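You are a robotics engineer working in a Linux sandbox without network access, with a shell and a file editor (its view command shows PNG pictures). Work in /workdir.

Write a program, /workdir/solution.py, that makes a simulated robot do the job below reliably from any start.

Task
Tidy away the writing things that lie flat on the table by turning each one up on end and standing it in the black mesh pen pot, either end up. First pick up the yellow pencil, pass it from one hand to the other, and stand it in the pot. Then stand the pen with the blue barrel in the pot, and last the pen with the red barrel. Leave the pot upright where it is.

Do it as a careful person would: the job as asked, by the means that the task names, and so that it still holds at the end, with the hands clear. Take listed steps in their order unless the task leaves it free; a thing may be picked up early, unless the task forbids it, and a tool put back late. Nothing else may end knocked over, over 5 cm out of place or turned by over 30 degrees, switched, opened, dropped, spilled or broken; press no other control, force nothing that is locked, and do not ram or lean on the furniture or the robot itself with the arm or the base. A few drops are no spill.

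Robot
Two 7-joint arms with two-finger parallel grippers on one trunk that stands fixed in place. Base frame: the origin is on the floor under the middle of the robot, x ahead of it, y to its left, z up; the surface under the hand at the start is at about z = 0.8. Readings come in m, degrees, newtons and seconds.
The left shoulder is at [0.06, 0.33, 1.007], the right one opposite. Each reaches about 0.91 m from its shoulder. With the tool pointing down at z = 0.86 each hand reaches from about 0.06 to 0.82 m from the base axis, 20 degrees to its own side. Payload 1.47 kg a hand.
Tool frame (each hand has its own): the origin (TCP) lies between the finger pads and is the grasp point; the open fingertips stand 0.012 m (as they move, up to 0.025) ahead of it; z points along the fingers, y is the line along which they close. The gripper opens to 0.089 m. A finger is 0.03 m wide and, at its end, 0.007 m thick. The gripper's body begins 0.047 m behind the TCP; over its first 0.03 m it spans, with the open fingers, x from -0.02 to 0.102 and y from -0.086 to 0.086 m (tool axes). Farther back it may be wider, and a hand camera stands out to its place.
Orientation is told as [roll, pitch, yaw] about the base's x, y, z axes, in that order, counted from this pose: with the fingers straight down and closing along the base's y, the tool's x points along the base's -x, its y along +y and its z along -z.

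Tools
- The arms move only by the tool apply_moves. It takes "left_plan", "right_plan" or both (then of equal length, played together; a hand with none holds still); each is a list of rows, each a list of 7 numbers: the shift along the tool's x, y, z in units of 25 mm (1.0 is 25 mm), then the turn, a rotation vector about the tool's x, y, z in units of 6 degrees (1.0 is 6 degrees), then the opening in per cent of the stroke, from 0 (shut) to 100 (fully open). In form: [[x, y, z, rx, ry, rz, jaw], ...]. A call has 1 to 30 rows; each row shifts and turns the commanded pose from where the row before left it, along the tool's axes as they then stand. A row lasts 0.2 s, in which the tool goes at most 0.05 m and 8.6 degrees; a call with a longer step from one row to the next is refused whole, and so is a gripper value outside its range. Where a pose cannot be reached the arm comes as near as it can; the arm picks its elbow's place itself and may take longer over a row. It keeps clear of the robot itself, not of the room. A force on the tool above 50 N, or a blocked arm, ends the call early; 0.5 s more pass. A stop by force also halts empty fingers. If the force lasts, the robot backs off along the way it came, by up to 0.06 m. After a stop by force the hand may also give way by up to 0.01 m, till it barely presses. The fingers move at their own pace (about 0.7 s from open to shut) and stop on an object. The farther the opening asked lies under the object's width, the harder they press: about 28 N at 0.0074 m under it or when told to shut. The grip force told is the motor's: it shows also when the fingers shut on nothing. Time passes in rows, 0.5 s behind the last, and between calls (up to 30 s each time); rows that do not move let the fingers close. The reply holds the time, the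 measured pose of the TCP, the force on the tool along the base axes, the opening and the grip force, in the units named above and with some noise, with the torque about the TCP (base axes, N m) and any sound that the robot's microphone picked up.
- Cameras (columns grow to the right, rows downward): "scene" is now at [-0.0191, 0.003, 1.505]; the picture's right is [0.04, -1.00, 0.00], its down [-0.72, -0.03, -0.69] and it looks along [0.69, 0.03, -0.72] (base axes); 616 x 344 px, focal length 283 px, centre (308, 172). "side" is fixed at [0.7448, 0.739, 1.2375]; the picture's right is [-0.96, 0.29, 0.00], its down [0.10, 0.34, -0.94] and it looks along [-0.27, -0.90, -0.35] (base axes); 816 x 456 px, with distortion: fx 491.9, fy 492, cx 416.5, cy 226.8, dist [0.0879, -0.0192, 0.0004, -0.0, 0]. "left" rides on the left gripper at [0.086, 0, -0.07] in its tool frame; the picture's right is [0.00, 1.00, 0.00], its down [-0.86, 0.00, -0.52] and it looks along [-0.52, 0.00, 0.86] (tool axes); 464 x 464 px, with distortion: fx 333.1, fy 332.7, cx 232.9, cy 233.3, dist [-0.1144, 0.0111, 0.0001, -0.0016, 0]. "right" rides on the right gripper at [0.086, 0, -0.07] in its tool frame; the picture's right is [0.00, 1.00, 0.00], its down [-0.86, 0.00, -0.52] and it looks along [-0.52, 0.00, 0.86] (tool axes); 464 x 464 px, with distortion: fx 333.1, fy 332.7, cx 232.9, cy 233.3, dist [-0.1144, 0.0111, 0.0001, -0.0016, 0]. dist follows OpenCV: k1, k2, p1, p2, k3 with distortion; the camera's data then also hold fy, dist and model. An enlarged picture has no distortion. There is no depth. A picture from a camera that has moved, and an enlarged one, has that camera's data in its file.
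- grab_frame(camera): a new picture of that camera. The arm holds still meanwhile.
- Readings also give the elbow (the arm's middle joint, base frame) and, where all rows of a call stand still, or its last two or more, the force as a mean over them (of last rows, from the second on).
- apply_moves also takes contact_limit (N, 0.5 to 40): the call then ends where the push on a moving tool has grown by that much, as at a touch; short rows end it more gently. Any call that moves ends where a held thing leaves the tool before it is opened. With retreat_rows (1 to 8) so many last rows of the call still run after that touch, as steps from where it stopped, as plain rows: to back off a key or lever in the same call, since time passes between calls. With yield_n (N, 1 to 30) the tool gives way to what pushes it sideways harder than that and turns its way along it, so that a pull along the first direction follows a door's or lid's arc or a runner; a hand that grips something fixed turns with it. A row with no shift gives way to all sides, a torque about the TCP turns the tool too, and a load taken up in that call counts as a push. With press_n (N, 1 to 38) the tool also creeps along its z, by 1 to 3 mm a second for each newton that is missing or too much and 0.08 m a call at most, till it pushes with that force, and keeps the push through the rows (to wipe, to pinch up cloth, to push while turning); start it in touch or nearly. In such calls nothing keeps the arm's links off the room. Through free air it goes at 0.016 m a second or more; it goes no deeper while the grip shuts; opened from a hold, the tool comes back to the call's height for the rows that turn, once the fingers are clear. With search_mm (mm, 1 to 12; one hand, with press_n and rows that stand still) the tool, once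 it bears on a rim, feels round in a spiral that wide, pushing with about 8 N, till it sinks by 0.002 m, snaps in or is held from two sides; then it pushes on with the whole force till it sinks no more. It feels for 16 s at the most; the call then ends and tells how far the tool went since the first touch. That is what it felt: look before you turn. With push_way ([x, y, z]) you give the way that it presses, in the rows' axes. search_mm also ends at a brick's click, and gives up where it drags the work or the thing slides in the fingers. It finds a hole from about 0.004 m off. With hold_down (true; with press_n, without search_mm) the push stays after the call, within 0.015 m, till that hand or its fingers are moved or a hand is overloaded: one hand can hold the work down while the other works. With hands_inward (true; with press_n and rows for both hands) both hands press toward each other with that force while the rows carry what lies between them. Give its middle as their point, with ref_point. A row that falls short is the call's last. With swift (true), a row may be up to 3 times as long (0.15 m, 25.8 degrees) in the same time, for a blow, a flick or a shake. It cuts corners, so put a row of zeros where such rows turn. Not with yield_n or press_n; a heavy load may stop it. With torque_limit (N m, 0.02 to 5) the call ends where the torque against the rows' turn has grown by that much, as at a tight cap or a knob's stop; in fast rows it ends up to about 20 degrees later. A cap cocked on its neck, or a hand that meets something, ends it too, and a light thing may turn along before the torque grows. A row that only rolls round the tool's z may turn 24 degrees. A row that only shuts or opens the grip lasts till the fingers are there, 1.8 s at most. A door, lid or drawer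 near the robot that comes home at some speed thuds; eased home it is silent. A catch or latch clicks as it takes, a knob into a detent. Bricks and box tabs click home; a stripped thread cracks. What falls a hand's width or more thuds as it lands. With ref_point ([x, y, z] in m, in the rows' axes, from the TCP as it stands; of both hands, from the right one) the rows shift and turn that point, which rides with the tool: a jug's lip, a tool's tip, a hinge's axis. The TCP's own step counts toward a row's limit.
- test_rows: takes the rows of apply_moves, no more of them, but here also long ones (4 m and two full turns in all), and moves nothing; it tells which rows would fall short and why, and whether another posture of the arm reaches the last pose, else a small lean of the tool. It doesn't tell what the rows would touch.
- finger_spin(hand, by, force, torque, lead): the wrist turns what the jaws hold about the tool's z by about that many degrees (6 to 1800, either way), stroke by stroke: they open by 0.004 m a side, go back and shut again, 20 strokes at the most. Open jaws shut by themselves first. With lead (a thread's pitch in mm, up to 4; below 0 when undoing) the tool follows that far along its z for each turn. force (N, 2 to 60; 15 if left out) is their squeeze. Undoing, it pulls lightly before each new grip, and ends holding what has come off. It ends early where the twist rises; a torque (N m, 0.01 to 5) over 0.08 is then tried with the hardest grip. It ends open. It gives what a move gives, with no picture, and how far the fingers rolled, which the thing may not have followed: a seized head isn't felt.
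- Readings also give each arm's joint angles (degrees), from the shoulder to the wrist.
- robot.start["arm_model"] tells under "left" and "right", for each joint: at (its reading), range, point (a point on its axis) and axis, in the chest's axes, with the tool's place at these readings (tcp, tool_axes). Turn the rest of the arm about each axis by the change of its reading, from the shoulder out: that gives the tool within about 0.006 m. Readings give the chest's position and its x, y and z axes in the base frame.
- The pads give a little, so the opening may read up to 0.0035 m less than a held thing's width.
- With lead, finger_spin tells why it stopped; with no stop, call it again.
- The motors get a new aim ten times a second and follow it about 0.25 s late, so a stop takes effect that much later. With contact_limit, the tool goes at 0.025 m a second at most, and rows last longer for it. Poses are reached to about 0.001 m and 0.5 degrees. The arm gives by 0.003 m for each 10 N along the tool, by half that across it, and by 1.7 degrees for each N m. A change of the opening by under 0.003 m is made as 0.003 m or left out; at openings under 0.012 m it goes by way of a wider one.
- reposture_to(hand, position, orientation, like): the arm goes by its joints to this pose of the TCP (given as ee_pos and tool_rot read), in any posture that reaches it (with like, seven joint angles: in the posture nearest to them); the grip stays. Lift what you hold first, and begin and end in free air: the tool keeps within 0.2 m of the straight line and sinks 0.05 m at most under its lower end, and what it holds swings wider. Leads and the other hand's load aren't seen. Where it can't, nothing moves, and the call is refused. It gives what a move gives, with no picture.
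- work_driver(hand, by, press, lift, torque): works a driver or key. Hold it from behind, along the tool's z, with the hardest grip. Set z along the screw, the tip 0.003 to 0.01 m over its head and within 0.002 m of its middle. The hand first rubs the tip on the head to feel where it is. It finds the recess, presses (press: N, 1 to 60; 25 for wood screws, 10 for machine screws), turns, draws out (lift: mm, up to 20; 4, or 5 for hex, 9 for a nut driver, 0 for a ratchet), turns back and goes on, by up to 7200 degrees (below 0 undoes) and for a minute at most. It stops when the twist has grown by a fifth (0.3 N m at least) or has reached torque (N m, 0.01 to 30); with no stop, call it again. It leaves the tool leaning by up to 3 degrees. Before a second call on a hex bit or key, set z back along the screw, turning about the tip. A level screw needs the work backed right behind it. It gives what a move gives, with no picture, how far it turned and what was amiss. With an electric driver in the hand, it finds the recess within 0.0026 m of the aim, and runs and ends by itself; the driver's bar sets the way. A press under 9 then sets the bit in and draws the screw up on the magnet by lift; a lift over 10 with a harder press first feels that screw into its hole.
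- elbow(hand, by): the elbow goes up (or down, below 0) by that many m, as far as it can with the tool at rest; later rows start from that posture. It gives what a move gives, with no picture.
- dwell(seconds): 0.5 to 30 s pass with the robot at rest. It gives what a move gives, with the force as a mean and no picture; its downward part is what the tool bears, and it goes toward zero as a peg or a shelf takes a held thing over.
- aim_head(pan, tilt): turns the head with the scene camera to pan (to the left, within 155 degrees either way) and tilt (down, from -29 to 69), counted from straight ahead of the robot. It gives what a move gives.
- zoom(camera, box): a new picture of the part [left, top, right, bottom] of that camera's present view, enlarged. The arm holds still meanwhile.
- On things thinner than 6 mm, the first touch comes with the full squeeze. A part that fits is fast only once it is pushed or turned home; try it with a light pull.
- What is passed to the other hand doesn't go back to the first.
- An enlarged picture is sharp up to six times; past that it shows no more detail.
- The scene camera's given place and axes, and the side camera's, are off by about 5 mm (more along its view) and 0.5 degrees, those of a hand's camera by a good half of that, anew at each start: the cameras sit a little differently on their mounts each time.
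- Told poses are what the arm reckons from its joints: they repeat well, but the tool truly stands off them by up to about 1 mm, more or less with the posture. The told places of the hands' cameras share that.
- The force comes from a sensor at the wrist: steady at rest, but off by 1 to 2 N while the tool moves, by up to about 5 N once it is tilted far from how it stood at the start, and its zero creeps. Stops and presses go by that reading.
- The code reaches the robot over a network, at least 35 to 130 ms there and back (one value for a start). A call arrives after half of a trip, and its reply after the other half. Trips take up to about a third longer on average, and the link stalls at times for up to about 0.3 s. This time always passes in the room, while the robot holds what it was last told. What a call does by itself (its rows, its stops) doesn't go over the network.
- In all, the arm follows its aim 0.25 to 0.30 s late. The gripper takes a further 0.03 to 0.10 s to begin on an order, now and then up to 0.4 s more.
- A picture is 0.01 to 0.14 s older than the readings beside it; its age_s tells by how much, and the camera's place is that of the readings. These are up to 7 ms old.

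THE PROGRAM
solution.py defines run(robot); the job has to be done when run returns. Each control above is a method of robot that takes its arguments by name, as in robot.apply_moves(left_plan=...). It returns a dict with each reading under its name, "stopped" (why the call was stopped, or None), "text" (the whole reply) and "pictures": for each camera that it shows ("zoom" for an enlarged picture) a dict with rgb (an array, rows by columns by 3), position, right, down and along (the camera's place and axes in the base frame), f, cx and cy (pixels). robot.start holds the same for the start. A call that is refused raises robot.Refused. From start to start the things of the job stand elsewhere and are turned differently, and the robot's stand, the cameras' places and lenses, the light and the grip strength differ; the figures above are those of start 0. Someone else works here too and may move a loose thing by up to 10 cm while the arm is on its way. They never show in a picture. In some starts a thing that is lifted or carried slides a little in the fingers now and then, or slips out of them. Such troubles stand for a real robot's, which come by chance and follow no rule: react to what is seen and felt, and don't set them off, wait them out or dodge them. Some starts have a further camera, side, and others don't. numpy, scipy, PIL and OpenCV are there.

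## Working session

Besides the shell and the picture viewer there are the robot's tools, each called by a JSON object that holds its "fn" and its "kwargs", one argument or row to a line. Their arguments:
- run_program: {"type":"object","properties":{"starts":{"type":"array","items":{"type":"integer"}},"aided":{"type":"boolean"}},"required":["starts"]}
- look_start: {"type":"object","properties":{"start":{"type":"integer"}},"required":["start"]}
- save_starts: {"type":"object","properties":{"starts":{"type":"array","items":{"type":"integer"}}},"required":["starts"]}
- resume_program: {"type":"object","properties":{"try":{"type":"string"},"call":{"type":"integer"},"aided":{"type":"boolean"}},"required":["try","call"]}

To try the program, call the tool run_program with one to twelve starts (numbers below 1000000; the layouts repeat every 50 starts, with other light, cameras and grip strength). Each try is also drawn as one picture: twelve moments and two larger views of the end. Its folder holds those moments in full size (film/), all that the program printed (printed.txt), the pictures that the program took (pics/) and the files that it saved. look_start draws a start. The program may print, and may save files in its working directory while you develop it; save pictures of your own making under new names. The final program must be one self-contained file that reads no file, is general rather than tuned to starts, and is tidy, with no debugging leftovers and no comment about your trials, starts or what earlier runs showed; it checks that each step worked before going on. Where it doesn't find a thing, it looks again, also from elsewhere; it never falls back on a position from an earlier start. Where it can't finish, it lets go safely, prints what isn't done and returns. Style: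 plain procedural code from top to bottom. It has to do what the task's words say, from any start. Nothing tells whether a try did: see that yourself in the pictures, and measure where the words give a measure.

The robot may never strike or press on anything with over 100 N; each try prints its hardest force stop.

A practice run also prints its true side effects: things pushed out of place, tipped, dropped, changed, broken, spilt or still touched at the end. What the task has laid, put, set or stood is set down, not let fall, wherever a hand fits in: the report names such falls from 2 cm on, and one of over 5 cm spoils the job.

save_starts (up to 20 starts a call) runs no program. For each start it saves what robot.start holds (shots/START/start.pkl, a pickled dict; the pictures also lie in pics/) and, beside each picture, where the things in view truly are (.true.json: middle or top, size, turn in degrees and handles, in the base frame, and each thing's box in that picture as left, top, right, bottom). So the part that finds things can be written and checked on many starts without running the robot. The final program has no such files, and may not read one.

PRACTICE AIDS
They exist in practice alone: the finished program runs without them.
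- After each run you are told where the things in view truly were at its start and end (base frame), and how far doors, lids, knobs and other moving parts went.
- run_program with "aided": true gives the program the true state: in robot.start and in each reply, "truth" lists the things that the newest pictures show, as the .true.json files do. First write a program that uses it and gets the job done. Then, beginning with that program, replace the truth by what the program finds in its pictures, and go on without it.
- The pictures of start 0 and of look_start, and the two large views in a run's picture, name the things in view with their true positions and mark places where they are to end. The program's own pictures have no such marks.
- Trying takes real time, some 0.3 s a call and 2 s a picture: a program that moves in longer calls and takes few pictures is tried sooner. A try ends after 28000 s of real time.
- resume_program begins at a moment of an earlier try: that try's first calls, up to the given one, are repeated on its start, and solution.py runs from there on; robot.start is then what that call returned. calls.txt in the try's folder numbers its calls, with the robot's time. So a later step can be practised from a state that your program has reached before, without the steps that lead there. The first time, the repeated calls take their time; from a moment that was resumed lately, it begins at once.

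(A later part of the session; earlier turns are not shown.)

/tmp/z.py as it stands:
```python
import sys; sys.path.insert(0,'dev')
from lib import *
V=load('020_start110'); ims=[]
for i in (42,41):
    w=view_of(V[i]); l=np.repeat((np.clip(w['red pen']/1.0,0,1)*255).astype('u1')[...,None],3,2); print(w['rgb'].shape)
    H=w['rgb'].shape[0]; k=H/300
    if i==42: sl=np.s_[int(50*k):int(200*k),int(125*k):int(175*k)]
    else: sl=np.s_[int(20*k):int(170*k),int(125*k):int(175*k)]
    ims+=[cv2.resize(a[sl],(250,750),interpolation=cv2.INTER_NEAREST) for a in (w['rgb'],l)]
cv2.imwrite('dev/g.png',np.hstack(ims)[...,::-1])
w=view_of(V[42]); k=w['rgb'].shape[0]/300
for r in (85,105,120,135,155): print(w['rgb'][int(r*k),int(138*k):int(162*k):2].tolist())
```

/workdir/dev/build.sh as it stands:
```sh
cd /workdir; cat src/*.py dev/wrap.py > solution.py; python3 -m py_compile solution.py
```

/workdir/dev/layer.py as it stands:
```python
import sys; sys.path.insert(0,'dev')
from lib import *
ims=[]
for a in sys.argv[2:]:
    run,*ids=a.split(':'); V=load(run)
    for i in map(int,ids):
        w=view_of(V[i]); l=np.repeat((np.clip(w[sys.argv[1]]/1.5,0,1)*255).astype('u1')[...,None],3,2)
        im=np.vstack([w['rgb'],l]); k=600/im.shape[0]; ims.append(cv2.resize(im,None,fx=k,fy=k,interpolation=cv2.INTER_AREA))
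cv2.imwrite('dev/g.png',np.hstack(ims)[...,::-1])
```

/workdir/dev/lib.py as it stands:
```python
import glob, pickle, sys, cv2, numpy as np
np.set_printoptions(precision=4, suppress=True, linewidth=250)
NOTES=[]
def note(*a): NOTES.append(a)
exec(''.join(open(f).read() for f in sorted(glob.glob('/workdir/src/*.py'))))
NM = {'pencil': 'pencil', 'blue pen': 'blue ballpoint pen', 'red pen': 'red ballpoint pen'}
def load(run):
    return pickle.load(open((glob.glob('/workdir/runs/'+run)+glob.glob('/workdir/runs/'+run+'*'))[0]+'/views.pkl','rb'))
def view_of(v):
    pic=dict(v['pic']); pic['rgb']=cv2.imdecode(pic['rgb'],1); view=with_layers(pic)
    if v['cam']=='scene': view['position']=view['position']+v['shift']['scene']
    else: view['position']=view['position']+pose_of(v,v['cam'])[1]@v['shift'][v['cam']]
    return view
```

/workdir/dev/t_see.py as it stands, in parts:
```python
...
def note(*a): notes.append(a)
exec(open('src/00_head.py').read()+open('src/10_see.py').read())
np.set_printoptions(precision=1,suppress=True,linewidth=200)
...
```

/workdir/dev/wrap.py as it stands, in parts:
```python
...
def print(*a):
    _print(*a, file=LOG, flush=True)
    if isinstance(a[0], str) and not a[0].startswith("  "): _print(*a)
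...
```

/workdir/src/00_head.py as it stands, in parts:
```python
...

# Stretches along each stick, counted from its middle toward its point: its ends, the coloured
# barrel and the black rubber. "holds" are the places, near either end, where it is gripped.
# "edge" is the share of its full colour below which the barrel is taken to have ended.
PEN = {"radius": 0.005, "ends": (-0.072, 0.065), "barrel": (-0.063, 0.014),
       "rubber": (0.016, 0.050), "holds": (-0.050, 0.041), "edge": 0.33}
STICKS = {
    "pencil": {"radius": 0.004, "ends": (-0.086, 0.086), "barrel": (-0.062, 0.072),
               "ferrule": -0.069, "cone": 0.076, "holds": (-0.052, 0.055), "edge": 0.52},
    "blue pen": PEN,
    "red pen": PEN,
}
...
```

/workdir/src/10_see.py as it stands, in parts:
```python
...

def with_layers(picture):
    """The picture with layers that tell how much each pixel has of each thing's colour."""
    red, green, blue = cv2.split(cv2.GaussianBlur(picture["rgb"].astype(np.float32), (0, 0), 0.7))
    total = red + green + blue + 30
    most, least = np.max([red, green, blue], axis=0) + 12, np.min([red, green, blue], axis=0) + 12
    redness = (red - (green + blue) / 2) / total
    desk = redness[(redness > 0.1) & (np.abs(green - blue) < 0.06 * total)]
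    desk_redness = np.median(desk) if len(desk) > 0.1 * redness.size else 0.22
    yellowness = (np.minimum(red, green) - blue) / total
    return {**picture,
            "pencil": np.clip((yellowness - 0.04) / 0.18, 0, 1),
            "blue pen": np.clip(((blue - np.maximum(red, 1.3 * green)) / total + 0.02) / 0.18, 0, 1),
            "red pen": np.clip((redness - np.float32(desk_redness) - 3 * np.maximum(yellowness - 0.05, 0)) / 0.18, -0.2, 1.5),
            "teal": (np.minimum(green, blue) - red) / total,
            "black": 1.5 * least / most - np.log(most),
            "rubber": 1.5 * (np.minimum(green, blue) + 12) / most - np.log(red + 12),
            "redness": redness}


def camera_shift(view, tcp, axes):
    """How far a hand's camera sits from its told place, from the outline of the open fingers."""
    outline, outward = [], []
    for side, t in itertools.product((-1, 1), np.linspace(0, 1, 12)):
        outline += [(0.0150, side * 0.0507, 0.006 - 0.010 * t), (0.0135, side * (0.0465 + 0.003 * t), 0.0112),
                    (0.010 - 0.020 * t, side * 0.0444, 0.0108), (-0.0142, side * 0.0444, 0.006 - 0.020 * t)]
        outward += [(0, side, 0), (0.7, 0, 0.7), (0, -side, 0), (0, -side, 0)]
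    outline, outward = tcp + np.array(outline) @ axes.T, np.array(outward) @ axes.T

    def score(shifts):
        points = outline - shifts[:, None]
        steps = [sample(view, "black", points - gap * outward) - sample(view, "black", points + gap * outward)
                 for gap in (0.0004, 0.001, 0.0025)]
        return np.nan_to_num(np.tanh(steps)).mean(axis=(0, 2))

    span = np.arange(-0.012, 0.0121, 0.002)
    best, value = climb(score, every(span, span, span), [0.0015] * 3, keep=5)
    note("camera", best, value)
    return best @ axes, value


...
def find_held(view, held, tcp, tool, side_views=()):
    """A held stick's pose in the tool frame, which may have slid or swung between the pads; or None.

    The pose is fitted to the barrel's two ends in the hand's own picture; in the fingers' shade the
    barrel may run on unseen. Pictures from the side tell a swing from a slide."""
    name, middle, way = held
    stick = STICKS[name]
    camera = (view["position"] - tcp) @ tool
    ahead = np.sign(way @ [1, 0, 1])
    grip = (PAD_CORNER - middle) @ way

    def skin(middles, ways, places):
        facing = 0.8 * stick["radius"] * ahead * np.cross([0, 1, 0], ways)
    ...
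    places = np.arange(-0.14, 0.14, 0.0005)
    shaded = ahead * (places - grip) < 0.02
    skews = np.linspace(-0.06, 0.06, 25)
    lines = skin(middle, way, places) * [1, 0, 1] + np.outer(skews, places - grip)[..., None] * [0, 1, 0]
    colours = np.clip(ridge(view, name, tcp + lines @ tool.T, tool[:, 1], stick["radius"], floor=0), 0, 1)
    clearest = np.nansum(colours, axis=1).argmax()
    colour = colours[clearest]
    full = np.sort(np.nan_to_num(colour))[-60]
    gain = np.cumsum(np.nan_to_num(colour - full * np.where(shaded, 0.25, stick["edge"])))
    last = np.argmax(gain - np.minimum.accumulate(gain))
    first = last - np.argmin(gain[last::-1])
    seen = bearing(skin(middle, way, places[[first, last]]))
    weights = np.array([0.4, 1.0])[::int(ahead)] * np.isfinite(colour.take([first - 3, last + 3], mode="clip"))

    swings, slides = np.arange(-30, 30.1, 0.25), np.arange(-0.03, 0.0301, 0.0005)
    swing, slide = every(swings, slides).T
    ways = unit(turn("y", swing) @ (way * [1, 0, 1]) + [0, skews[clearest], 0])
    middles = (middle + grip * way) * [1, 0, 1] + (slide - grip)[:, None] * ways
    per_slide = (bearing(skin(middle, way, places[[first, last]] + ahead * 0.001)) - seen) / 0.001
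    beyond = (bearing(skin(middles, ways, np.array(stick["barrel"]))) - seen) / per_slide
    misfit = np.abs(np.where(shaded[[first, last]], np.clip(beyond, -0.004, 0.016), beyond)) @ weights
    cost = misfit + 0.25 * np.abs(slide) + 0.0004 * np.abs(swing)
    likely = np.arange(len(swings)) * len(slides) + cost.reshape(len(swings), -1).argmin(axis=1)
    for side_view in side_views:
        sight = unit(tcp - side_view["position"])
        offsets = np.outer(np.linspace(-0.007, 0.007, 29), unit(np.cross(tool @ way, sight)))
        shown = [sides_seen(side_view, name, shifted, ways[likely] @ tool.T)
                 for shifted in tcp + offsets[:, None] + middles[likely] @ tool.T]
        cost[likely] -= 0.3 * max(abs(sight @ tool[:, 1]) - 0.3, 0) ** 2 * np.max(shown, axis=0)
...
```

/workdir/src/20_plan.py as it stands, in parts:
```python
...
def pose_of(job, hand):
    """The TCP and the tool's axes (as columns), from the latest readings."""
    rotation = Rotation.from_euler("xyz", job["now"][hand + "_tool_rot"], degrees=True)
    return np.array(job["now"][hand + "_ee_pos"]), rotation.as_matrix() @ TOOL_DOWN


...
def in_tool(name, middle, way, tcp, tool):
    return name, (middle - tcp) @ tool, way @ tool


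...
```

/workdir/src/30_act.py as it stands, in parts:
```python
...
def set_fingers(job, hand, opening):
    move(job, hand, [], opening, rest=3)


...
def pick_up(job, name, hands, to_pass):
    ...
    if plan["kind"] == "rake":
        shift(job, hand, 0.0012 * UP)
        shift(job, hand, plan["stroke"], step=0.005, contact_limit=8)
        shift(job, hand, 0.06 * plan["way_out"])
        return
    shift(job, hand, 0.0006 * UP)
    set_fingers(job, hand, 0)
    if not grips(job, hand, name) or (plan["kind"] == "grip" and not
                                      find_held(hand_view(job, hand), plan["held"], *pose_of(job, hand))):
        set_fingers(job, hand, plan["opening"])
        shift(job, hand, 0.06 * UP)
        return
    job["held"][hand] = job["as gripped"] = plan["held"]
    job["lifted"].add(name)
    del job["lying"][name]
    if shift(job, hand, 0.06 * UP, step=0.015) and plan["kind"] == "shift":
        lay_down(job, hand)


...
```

View /workdir/dev/g.png

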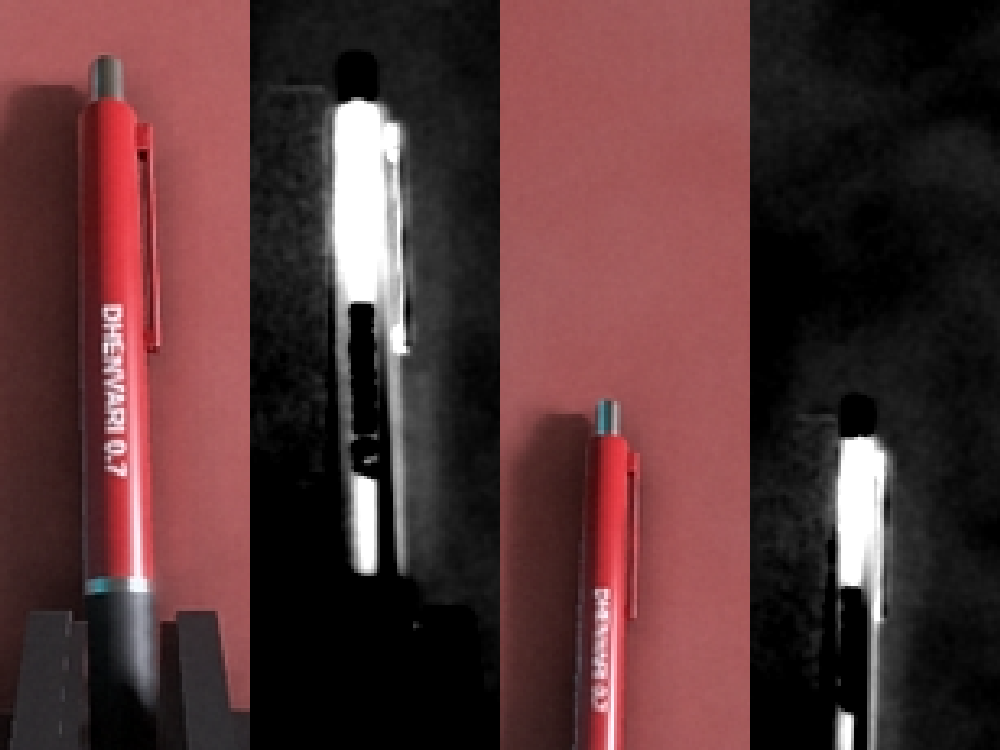

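```bash
cd /workdir && cat dev/t_lying.py dev/t_stand.py; cat > dev/t_held2.py <<'E'
import sys; sys.path.insert(0,'dev')
from lib import *
from multiprocessing import Pool
# every own-camera hold picture: end errors
def one(d):
  run=d[5:]; V=load(run); out=[]
  for i,v in enumerate(V):
    h=v['cam']
    if h=='scene': continue
    tcp,tool=pose_of(v,h)
    if h in v['held'] and v['who'][-2] in ('bring_over_pot','pass_over'): held=v.get('as gripped') or v['held'][h]
    elif v['who'][-2]=='pick_up' and v['now'][h+'_gripper_width']<0.014 and v['now'][h+'_gripper_width']>0.004:
        name=min(v['lying'],key=lambda n:np.linalg.norm(v['lying'][n][0]-tcp)+(n!='pencil')*1+(n=='red pen')*1); held=in_tool(name,*v['lying'][name],tcp,tool)
    else: continue
    name=held[0]; r=find_held(view_of(v),held,tcp,tool); n=NOTES[-1]
    tm=(v['truth'][NM[name]]['centre']-tcp)@tool
    out.append((run,i,name,v['who'][-2],round(float(n[3]),2),(n[5]*1000).round(1),float(n[7]),round(float(n[9])*1000,1),round(float(n[13])*1000,1),None if r is None else round(float(np.linalg.norm(r[1]-tm))*1000,1)))
  return out
if __name__=='__main__':
  R=sum(Pool(2).map(one,[d for p in sys.argv[1:] for d in sorted(glob.glob('runs/'+p+'*'))]),[])
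  for name in STICKS:
    Q=[r for r in R if r[2]==name]; e=[r[-1] for r in Q if r[-1] is not None]
    print(name,len(Q),'none',len(Q)-len(e),'err',np.percentile(e,[50,90,99]),'misfit',np.percentile([r[-2] for r in Q],[50,90,99]),'full',np.percentile([r[4] for r in Q],[0,5,50]))
  seen={}
  for r in R:
    if r[-1] is None or r[-2]>4 or r[-1]>7:
        seen[r[0]]=seen.get(r[0],0)+1
        if seen[r[0]]<3: print(*r)
E
time OMP_NUM_THREADS=1 python3 dev/t_held2.py 016 017 018 019 020
```

```text
import sys; sys.path.insert(0,'dev')
from lib import *
from multiprocessing import Pool
def one(d):
  run=d.split('/')[-1]; V=load(run); out=[]
  for i,v in enumerate(V):
    if not any(w in v['who'] for w in ('locate','pick_up')): continue
    view=view_of(v)
    for name in STICKS:
      if name in v['standing']: continue
      t=v['truth'].get(NM[name]); NOTES.clear(); r=find_lying(view,name)
      val=NOTES[-1][3] if NOTES else 0; e=None; inview=False
      if t and t['centre'][2]<0.81:
        w=level(np.radians(np.float64(t['yaw']))); inview=NM[name] in v['seen'] and np.isfinite(sample(view,name,stick_points(name,np.array(t['centre']),w))).all()
        if NOTES:
          b=NOTES[-1][2]; dd=(b[:2]-t['centre'][:2])*1000; e=np.array([dd@w[:2],dd@[-w[1],w[0]],(np.degrees(b[2])-t['yaw']+180)%360-180]).round(1)
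      ok=e is not None and abs(e[0])<7 and abs(e[1])<5 and abs(e[2])<4
      out.append((run,i,v['cam'],name,round(float(val),2),e,ok,inview,r is not None))
  return out
if __name__=='__main__':
  ds=[d for p in sys.argv[1:] for d in sorted(glob.glob('runs/'+p+'*'))]
  R=[x for o in Pool(2).map(one,ds) for x in o]
  for name in STICKS:
    for cam in ('scene','hand'):
      g=[x for x in R if x[3]==name and x[6] and x[7] and (x[2]=='scene')==(cam=='scene')]
      if g: print(name,cam,len(g),'score pct',np.percentile([x[4] for x in g],[0,10,50]).round(2),'abs err 50/95',np.percentile(np.abs([x[5] for x in g]),[50,95],axis=0).round(1).tolist())
  for x in R:
    if (not x[6] and x[4]>0.35) or (x[7] and not x[8] and x[2]!='scene'): print(*x)
import sys; sys.path.insert(0,'dev')
from lib import *
from multiprocessing import Pool
def one(d):
    V=load(d[5:]); out=[]
    for i,v in enumerate(V):
        if v['who'][-2]=='look_into_pot' and v['cam']=='scene':
            views=[view_of(V[i-2]),view_of(V[i-1]),view_of(v)]; pot=np.array([*v['truth']['pen pot']['centre'][:2],.8])
            for view in views[1:]:
                q=find_pot(view,pot,0.015)
                if q is not None: view['position']=view['position']+pot-q
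            for name in STICKS:
                t=v['truth'].get(NM[name])
                inside=t is not None and np.linalg.norm((t['centre']-pot)[:2])<0.04 and t['centre'][2]>0.84
                NOTES.clear(); p=find_standing(views,name,pot,0.12)
                out.append((name,inside,round(float(max(n[3] for n in NOTES)),2),d[5:],i,round(1000*float(np.linalg.norm(p[0]-t['centre']))) if inside and p else None))
    return out
if __name__=='__main__':
    R=sum(Pool(2).map(one,[d for p in sys.argv[1:] for d in sorted(glob.glob('runs/'+p+'*'))]),[])
    for name in STICKS:
        T=sorted([r[2:] for r in R if r[0]==name and r[1]]); F=sorted([r[2:5] for r in R if r[0]==name and not r[1]])
        print(name,'true',len(T),T[:5],'med',T[len(T)//2][0],'\n   errs',sorted(t[3] or 0 for t in T)[::-1][:12],'\n   false',len(F),F[-4:])
pencil 249 none 1 err [1.5   2.43  3.971] misfit [0.4   3.9   5.052] full [0.71 0.92 0.99]
blue pen 136 none 0 err [ 2.15   4.15  21.585] misfit [0.2  1.6  5.42] full [0.57   0.6675 0.9   ]
red pen 155 none 30 err [2.2  3.7  5.68] misfit [ 0.4 18.5 18.8] full [0.62 0.73 1.  ]
016_start26 8 pencil pick_up 0.98 [-1. 10.] 0.75 0.0 4.1 1.3
016_start29 9 pencil pick_up 0.99 [ 0. 12.] 0.0 0.0 5.0 0.4
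016_start29 36 blue pen bring_over_pot 0.98 [-1.  0.] 0.0 0.0 0.4 10.2
017_start34 11 pencil pick_up 0.91 [ 0. 13.] 0.0 0.0 5.4 0.9
017_start34 12 pencil pass_over 0.95 [ 0.5 12. ] 0.0 0.5 4.8 1.7
017_start35 16 pencil bring_over_pot 0.99 [ 3. 13.] 0.0 3.0 4.1 3.0
017_start79 9 pencil pick_up 0.99 [-0.5 11. ] 0.75 0.5 4.3 1.4
017_start79 10 pencil pass_over 0.99 [-1.  10.5] 0.75 0.0 4.3 2.0
018_start75 12 pencil bring_over_pot 0.96 [ 2.5 12.5] 0.0 2.5 4.1 1.7
018_start79 9 pencil pick_up 0.97 [-0.5 11. ] 0.75 0.5 4.4 1.5
018_start79 10 pencil pass_over 0.99 [ 0.5 11. ] 0.0 0.5 4.3 1.4
019_start103 32 pencil pick_up 0.9 [ 0.  11.5] 0.0 0.0 4.7 1.1
019_start103 33 pencil bring_over_pot 0.98 [ 0. 11.] 0.0 0.0 4.5 1.4
019_start104 8 pencil pick_up 0.98 [  0. -55.] 0.0 0.0 20.1 None
019_start108 20 pencil bring_over_pot 1.0 [32. 10.] -15.25 10.0 0.1 14.9
019_start109 16 pencil pass_over 1.0 [ 0.5 11.5] 0.0 0.5 4.5 1.0
019_start110 8 pencil pick_up 0.97 [-0.5 11. ] 0.75 0.5 4.3 1.2
019_start110 24 blue pen bring_over_pot 1.0 [ 0.  27.5] 0.0 0.0 6.5 1.5
020_start110 42 red pen pick_up 0.81 [  0.5 -36. ] -0.75 -0.5 15.6 None
020_start110 51 red pen pick_up 0.86 [ -0.5 -42. ] 0.0 -0.5 18.5 None
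020_start112 8 pencil pick_up 0.92 [-0.5 11.5] 0.25 0.0 4.9 0.8
020_start112 24 pencil pick_up 0.92 [-0.5 12. ] 0.25 0.0 5.1 1.0
020_start116 21 pencil pass_over 1.0 [ 0.  10.5] 0.0 0.0 4.3 1.5
020_start119 20 pencil pick_up 0.94 [-0.5 11.5] 0.75 0.5 4.6 1.5
020_start119 21 pencil pass_over 1.0 [ 1.  11.5] 0.0 1.0 4.3 1.7
real	0m5.164s
user	0m8.559s
sys	0m1.181s
```

```bash
cd /workdir && (time OMP_NUM_THREADS=1 python3 dev/t_lying.py 019 020_start11 > /tmp/ly0.txt; OMP_NUM_THREADS=1 python3 dev/t_stand.py 019 020 > /tmp/st0.txt) 2>&1 | grep real; cut -c1-200 /tmp/ly0.txt | head -30; cut -c1-260 /tmp/st0.txt; python3 dev/layer.py pencil 019_start104:8 020_start112:8
```

```text
real	2m28.487s
pencil scene 17 score pct [0.68 0.79 0.86] abs err 50/95 [[1.3, 1.4, 0.7], [4.9, 4.1, 1.1]]
pencil hand 73 score pct [0.76 0.88 0.91] abs err 50/95 [[0.8, 0.4, 0.3], [1.7, 1.6, 1.0]]
blue pen scene 87 score pct [0.72 0.74 0.8 ] abs err 50/95 [[1.1, 1.0, 0.9], [3.6, 3.9, 1.9]]
blue pen hand 48 score pct [0.68 0.76 0.81] abs err 50/95 [[1.0, 0.6, 0.8], [2.8, 2.2, 2.0]]
red pen scene 89 score pct [0.29 0.57 0.77] abs err 50/95 [[2.6, 1.9, 0.8], [5.6, 3.5, 2.3]]
red pen hand 110 score pct [0.51 0.61 0.7 ] abs err 50/95 [[0.8, 0.6, 0.7], [2.6, 3.2, 2.7]]
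019_start100 6 scene red pen 0.86 [-2.1  5.5  0.7] False True True
019_start100 20 scene red pen 0.85 [-2.1  5.5  0.6] False True True
019_start100 21 right red pen 0.45 [-49.    0.5 179.6] False False False
019_start100 31 scene red pen 0.85 [-2.   5.5  0.6] False True True
019_start101 14 left pencil 0.53 [   8.5    0.7 -179.4] False False True
019_start101 25 scene blue pen 0.37 [ 7.5 -0.3 -0. ] False False False
019_start101 54 left red pen 0.45 [-3.9 -0.4  5.7] False True True
019_start102 21 right red pen 0.4 [-37.7  -3.7  -4.4] False False False
019_start103 30 scene pencil 0.59 [  9.3  -0.6 179.7] False False True
019_start106 12 scene pencil 0.51 [12.9  5.5 -1.3] False False True
019_start106 13 scene pencil 0.87 [-0.2  5.7 -0.8] False True True
019_start106 16 scene pencil 0.5 [-1.1  6.  -0.7] False True True
019_start107 6 scene pencil 0.84 [-2.3  6.8 -0.4] False True True
019_start107 34 scene red pen 0.73 [-4.1 -9.1 -0.9] False True True
019_start108 6 scene pencil 0.67 [ 19.3   2.6 179.3] False False True
019_start108 11 scene pencil 0.91 [ 5.4  6.9 -0.1] False True True
019_start108 11 scene blue pen 0.84 [ 2.8 16.2 -1.4] False True True
019_start108 11 scene red pen 0.89 [  0.  -13.4   0.3] False True True
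019_start108 14 scene pencil 0.91 [ 5.4  7.2 -0.1] False True True
019_start108 14 scene blue pen 0.84 [ 3.  16.3 -1.2] False True True
019_start108 14 scene red pen 0.89 [ -0.4 -13.4   0.3] False True True
019_start108 16 right pencil 0.76 [ 9.4 -0.7  0.6] False True True
019_start108 31 scene blue pen 0.84 [ 3.  16.  -1.3] False True True
019_start108 31 scene red pen 0.88 [ -0.  -13.2   0.1] False True True
pencil true 70 [(0.44, '019_start101', 51, 1), (0.44, '020_start117', 52, 4), (0.51, '020_start110', 22, 2), (0.56, '019_start106', 63, 2), (0.56, '019_start110', 54, 2)] med 0.7 
   errs [4, 3, 3, 3, 3, 3, 3, 2, 2, 2, 2, 2] 
   false 2 [(0.0, '019_start103', 29), (0.06, '020_start117', 26)]
blue pen true 45 [(0.43, '020_start113', 37, 3), (0.46, '019_start104', 44, 2), (0.46, '020_start117', 52, 4), (0.53, '019_start107', 44, 2), (0.56, '020_start108', 47, 3)] med 0.63 
   errs [5, 4, 4, 4, 4, 4, 4, 3, 3, 3, 3, 3] 
   false 27 [(0.05, '019_start106', 35), (0.05, '020_start115', 22), (0.06, '020_start118', 20), (0.07, '020_start114', 26)]
red pen true 22 [(0.4, '020_start101', 47, 3), (0.47, '020_start108', 47, 4), (0.53, '019_start102', 42, 2), (0.55, '020_start113', 48, 2), (0.58, '019_start103', 65, 3)] med 0.64 
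   errs [7, 4, 4, 3, 3, 3, 3, 3, 3, 2, 2, 2] 
   false 50 [(0.09, '019_start102', 19), (0.09, '019_start107', 30), (0.11, '019_start102', 30), (0.13, '020_start114', 39)]
```

View /workdir/dev/g.png

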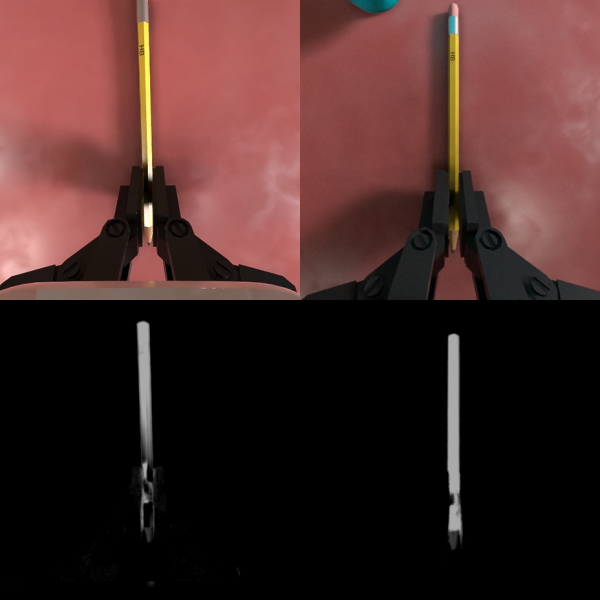

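```bash
cd /workdir && python3 - <<'E'
s=open('src/10_see.py').read()
a=s.index("def with_layers"); b=s.index("def camera_shift")
s=s[:a]+'''def colour_layers(rgb):
    """Layers that tell how much each pixel has of each thing's colour."""
    red, green, blue = cv2.split(cv2.GaussianBlur(rgb.astype(np.float32), (0, 0), 0.7))
    total = red + green + blue + 30
    most, least = np.max([red, green, blue], axis=0) + 12, np.min([red, green, blue], axis=0) + 12
    redness = (red - (green + blue) / 2) / total
    desk = redness[(redness > 0.1) & (np.abs(green - blue) < 0.06 * total)]
    desk_redness = np.float32(np.median(desk) if len(desk) > 0.1 * redness.size else 0.22)
    yellowness = (np.minimum(red, green) - blue) / total
    return {"pencil": np.clip((yellowness - 0.04) / 0.18, 0, 1),
            "blue pen": np.clip(((blue - np.maximum(red, 1.3 * green)) / total + 0.02) / 0.18, 0, 1),
            "red pen": np.clip((redness - desk_redness - 3 * np.maximum(yellowness - 0.05, 0)) / 0.18, -0.2, 1.5),
            "teal": (np.minimum(green, blue) - red) / total,
            "black": 1.5 * least / most - np.log(most),
            "rubber": 1.5 * (np.minimum(green, blue) + 12) / most - np.log(red + 12),
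            "redness": redness}


def with_layers(picture):
    """The picture with its colour layers, in which the pens' white lettering is painted over."""
    layers = colour_layers(picture["rgb"])
    plain = colour_layers(cv2.morphologyEx(picture["rgb"], cv2.MORPH_OPEN, np.ones((KS, KS), np.uint8)))
    return {**picture, **layers, **{pen: np.maximum(layers[pen], plain[pen]) for pen in ("blue pen", "red pen")}}


'''.replace("KS","5")+s[b:]
s=s.replace("misfit = np.abs(np.where(shaded[[first, last]], np.clip(beyond, -0.004, 0.016), beyond)) @ weights","misfit = np.abs(np.clip(beyond, np.where(shaded[[first, last]], -0.004, -0.016), 0.016)) @ weights")
open('src/10_see.py','w').write(s)
E
python3 /tmp/z.py >/dev/null;  OMP_NUM_THREADS=1 python3 dev/t_held2.py 016 017 018 019 020 | grep -v "pencil .* 1[0-3]\.[ 5]\?\]"
```

```text
pencil 249 none 0 err [1.5   2.42  3.964] misfit [0.4   3.9   5.052] full [0.71 0.92 0.99]
blue pen 136 none 0 err [ 1.75   3.85  21.585] misfit [0.4 1.6 6.4] full [0.6   0.73  0.915]
red pen 155 none 0 err [1.9   3.46  5.568] misfit [0.4 6.4 6.5] full [0.56 0.64 1.  ]
016_start29 36 blue pen bring_over_pot 0.98 [-1.  0.] 0.0 0.0 0.4 10.2
019_start104 8 pencil pick_up 0.98 [  0. -55.] 0.0 0.0 6.5 2.3
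019_start110 24 blue pen bring_over_pot 0.98 [ 0.  27.5] 0.0 0.0 6.4 1.3
020_start110 33 blue pen bring_over_pot 0.91 [-1.  30.5] 0.0 -1.0 6.4 1.4
020_start110 51 red pen pick_up 0.75 [ -1. -42.] 0.0 -1.0 6.4 1.0
```

View /workdir/dev/g.png

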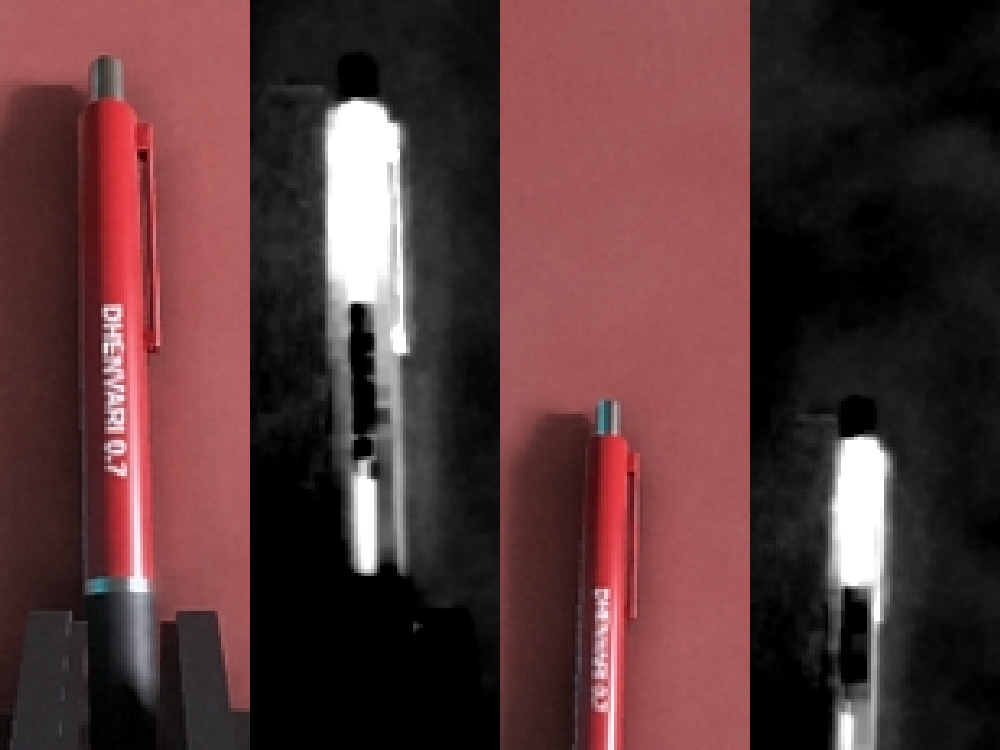

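```bash
cd /workdir && OMP_NUM_THREADS=1 python3 dev/t_lying.py 019 020_start11 > /tmp/ly1.txt; head -6 /tmp/ly1.txt | cut -c1-200; for f in 0 1; do echo; grep " pen " /tmp/ly$f.txt | grep start | grep -v "start108\|start100 .* scene" | cut -c1-100 | awk '{k=$1 $3 $4; if (c[k]++<2) print}' | head -14; done
```

```text
pencil scene 17 score pct [0.68 0.79 0.86] abs err 50/95 [[1.3, 1.4, 0.7], [4.9, 4.1, 1.1]]
pencil hand 73 score pct [0.76 0.88 0.91] abs err 50/95 [[0.8, 0.4, 0.3], [1.7, 1.6, 1.0]]
blue pen scene 87 score pct [0.72 0.73 0.8 ] abs err 50/95 [[1.1, 1.0, 0.9], [2.9, 3.8, 2.0]]
blue pen hand 49 score pct [0.37 0.75 0.8 ] abs err 50/95 [[1.0, 0.5, 0.7], [2.8, 2.2, 1.8]]
red pen scene 90 score pct [0.57 0.7  0.81] abs err 50/95 [[2.5, 1.5, 0.9], [5.3, 2.8, 3.1]]
red pen hand 111 score pct [0.52 0.62 0.7 ] abs err 50/95 [[0.8, 0.8, 0.7], [2.5, 2.4, 2.5]]

019_start100 21 right red pen 0.45 [-49.    0.5 179.6] False False False
019_start101 25 scene blue pen 0.37 [ 7.5 -0.3 -0. ] False False False
019_start101 54 left red pen 0.45 [-3.9 -0.4  5.7] False True True
019_start102 21 right red pen 0.4 [-37.7  -3.7  -4.4] False False False
019_start107 34 scene red pen 0.73 [-4.1 -9.1 -0.9] False True True
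019_start110 6 scene red pen 0.48 [-0.4  6.3  4.1] False False True
019_start110 31 scene red pen 0.46 [-0.5  6.7  4.4] False False True
020_start110 49 scene red pen 0.46 [-2.1  5.7  3.6] False False True
020_start110 58 scene red pen 0.45 [-1.7  6.7  5.4] False False True
020_start112 22 right blue pen 0.36 [-1.5 -6.2 -6. ] False True False
020_start113 6 scene blue pen 0.82 [-5.1 -5.7 -0.6] False True True
020_start113 6 scene red pen 0.74 [-0.9 -5.4 -1.4] False True True
020_start113 7 scene red pen 0.45 [-48.7  -4.3 178.3] False True True
020_start113 8 scene blue pen 0.82 [-5.4 -5.6 -0.6] False True True

019_start100 21 right red pen 0.47 [-48.6   1.9 177. ] False False True
019_start101 25 scene blue pen 0.41 [ 7.5 -0.3 -0. ] False False False
019_start102 21 right red pen 0.41 [-37.2  -3.5  -5.6] False False False
019_start103 32 right red pen 0.58 [ 0.9 -5.5  1.2] False False True
019_start105 12 scene red pen 0.37 [3.1 3.5 4.7] False False False
019_start105 27 scene red pen 0.38 [2.7 3.8 5. ] False False False
019_start107 6 scene red pen 0.41 [-64.8 342.1 116.6] False False False
019_start107 20 scene red pen 0.5 [ -62.1  288.2 -100.9] False False True
020_start110 62 scene red pen 0.44 [12.2  3.2 -0.9] False False False
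020_start110 64 scene red pen 0.53 [11.6  0.7 -4.8] False False True
020_start112 22 right blue pen 0.37 [-2.4 -1.4 -1.3] True True False
020_start113 6 scene blue pen 0.84 [-4.3 -5.8 -0.4] False True True
020_start113 6 scene red pen 0.82 [-0.5 -5.3 -1.4] False True True
020_start113 7 scene red pen 0.84 [-0.6 -5.5 -1.6] False True True
```

```bash
cd /workdir && python3 dev/layer.py "red pen" 019_start107:20 020_start112:22 019_start100:21 020_start110:49
```

```text
(no output)
```

View /workdir/dev/g.png

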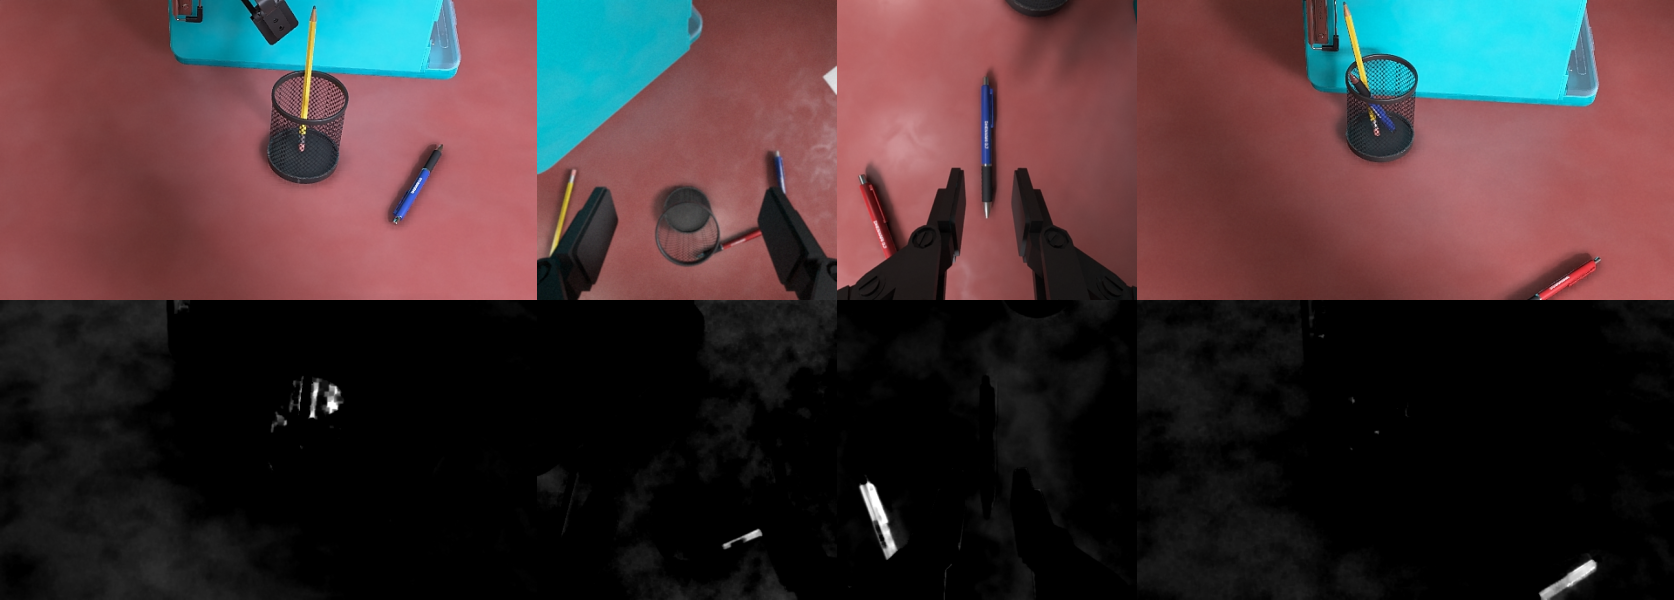

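```bash
cd /workdir && python3 - <<'E'
s=open('src/10_see.py').read()
a=s.index("def colour_layers"); b=s.index("def camera_shift")
s=s[:a]+'''def with_layers(picture):
    """The picture with layers that tell how much each pixel has of each thing's colour."""
    red, green, blue = cv2.split(cv2.GaussianBlur(picture["rgb"].astype(np.float32), (0, 0), 0.7))
    total = red + green + blue + 30
    most, least = np.max([red, green, blue], axis=0) + 12, np.min([red, green, blue], axis=0) + 12
    redness = (red - (green + blue) / 2) / total
    desk = redness[(redness > 0.1) & (np.abs(green - blue) < 0.06 * total)]
    desk_redness = np.float32(np.median(desk) if len(desk) > 0.1 * redness.size else 0.22)
    yellowness = (np.minimum(red, green) - blue) / total
    return {**picture,
            "pencil": np.clip((yellowness - 0.04) / 0.18, 0, 1),
            "blue pen": np.clip(((blue - np.maximum(red, 1.3 * green)) / total + 0.02) / 0.18, 0, 1),
            "red pen": np.clip((redness - desk_redness - 3 * np.maximum(yellowness - 0.05, 0)) / 0.18, -0.2, 1.5),
            "teal": (np.minimum(green, blue) - red) / total,
            "black": 1.5 * least / most - np.log(most),
            "rubber": 1.5 * (np.minimum(green, blue) + 12) / most - np.log(red + 12),
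            "redness": redness}


'''+s[b:]
s=s.replace('''    gain = np.cumsum(np.nan_to_num(colour - full * np.where(shaded, 0.25, stick["edge"])))
''','''    excess = np.nan_to_num(colour - full * np.where(shaded, 0.25, stick["edge"]))
    lettered = np.searchsorted(stick.get("lettering", ()), places) == 1
    gain = np.cumsum(np.where(lettered, np.maximum(excess, 0.1 * excess), excess))
''')
s=s.replace('''    The pose is fitted to the barrel's two ends in the hand's own picture; in the fingers' shade the
    barrel may run on unseen. Pictures from the side tell a swing from a slide."""''','''    The pose is fitted to the barrel's two ends in the hand's own picture; under its lettering and in the
    fingers' shade the barrel may run on unseen. Pictures from the side tell a swing from a slide."""''')
open('src/10_see.py','w').write(s)
s=open('src/00_head.py').read()
s=s.replace('''# Stretches along each stick, counted from its middle toward its point: its ends, the coloured
# barrel and the black rubber. "holds" are''','''# Stretches along each stick, counted from its middle toward its point: its ends, the coloured barrel,
# its white lettering and the black rubber. "holds" are''')
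s=s.replace('''"barrel": (-0.063, 0.014),
''','''"barrel": (-0.063, 0.014), "lettering": (-0.028, 0.001),
''')
open('src/00_head.py','w').write(s)
s=open('src/30_act.py').read()
s=s.replace('''*pose_of(job, hand))):
        set_fingers(job, hand, plan["opening"])''','''*pose_of(job, hand))):
        job["missed"][hand].append(pose_of(job, hand))
        set_fingers(job, hand, plan["opening"])''')
open('src/30_act.py','w').write(s)
E
OMP_NUM_THREADS=1 python3 dev/t_held2.py 016 017 018 019 020 | grep -v "pencil .* 1[0-3]\.[ 5]\?\]"; bash dev/build.sh
```

```text
pencil 249 none 0 err [1.5   2.42  3.964] misfit [0.4   3.9   5.052] full [0.71 0.92 0.99]
blue pen 136 none 0 err [ 2.15   4.15  21.585] misfit [0.2  1.6  5.42] full [0.57   0.6675 0.9   ]
red pen 155 none 0 err [2.1  3.6  5.53] misfit [0.3 1.6 6.4] full [0.62 0.73 1.  ]
016_start29 36 blue pen bring_over_pot 0.98 [-1.  0.] 0.0 0.0 0.4 10.2
019_start104 8 pencil pick_up 0.98 [  0. -55.] 0.0 0.0 6.5 2.3
019_start110 24 blue pen bring_over_pot 1.0 [ 0.  27.5] 0.0 0.0 6.5 1.5
020_start110 61 red pen pick_up 0.78 [  0.5 -40. ] 0.0 0.5 6.4 0.8
020_start110 71 red pen pick_up 0.9 [  0.5 -41. ] 0.0 0.5 6.4 1.2
```

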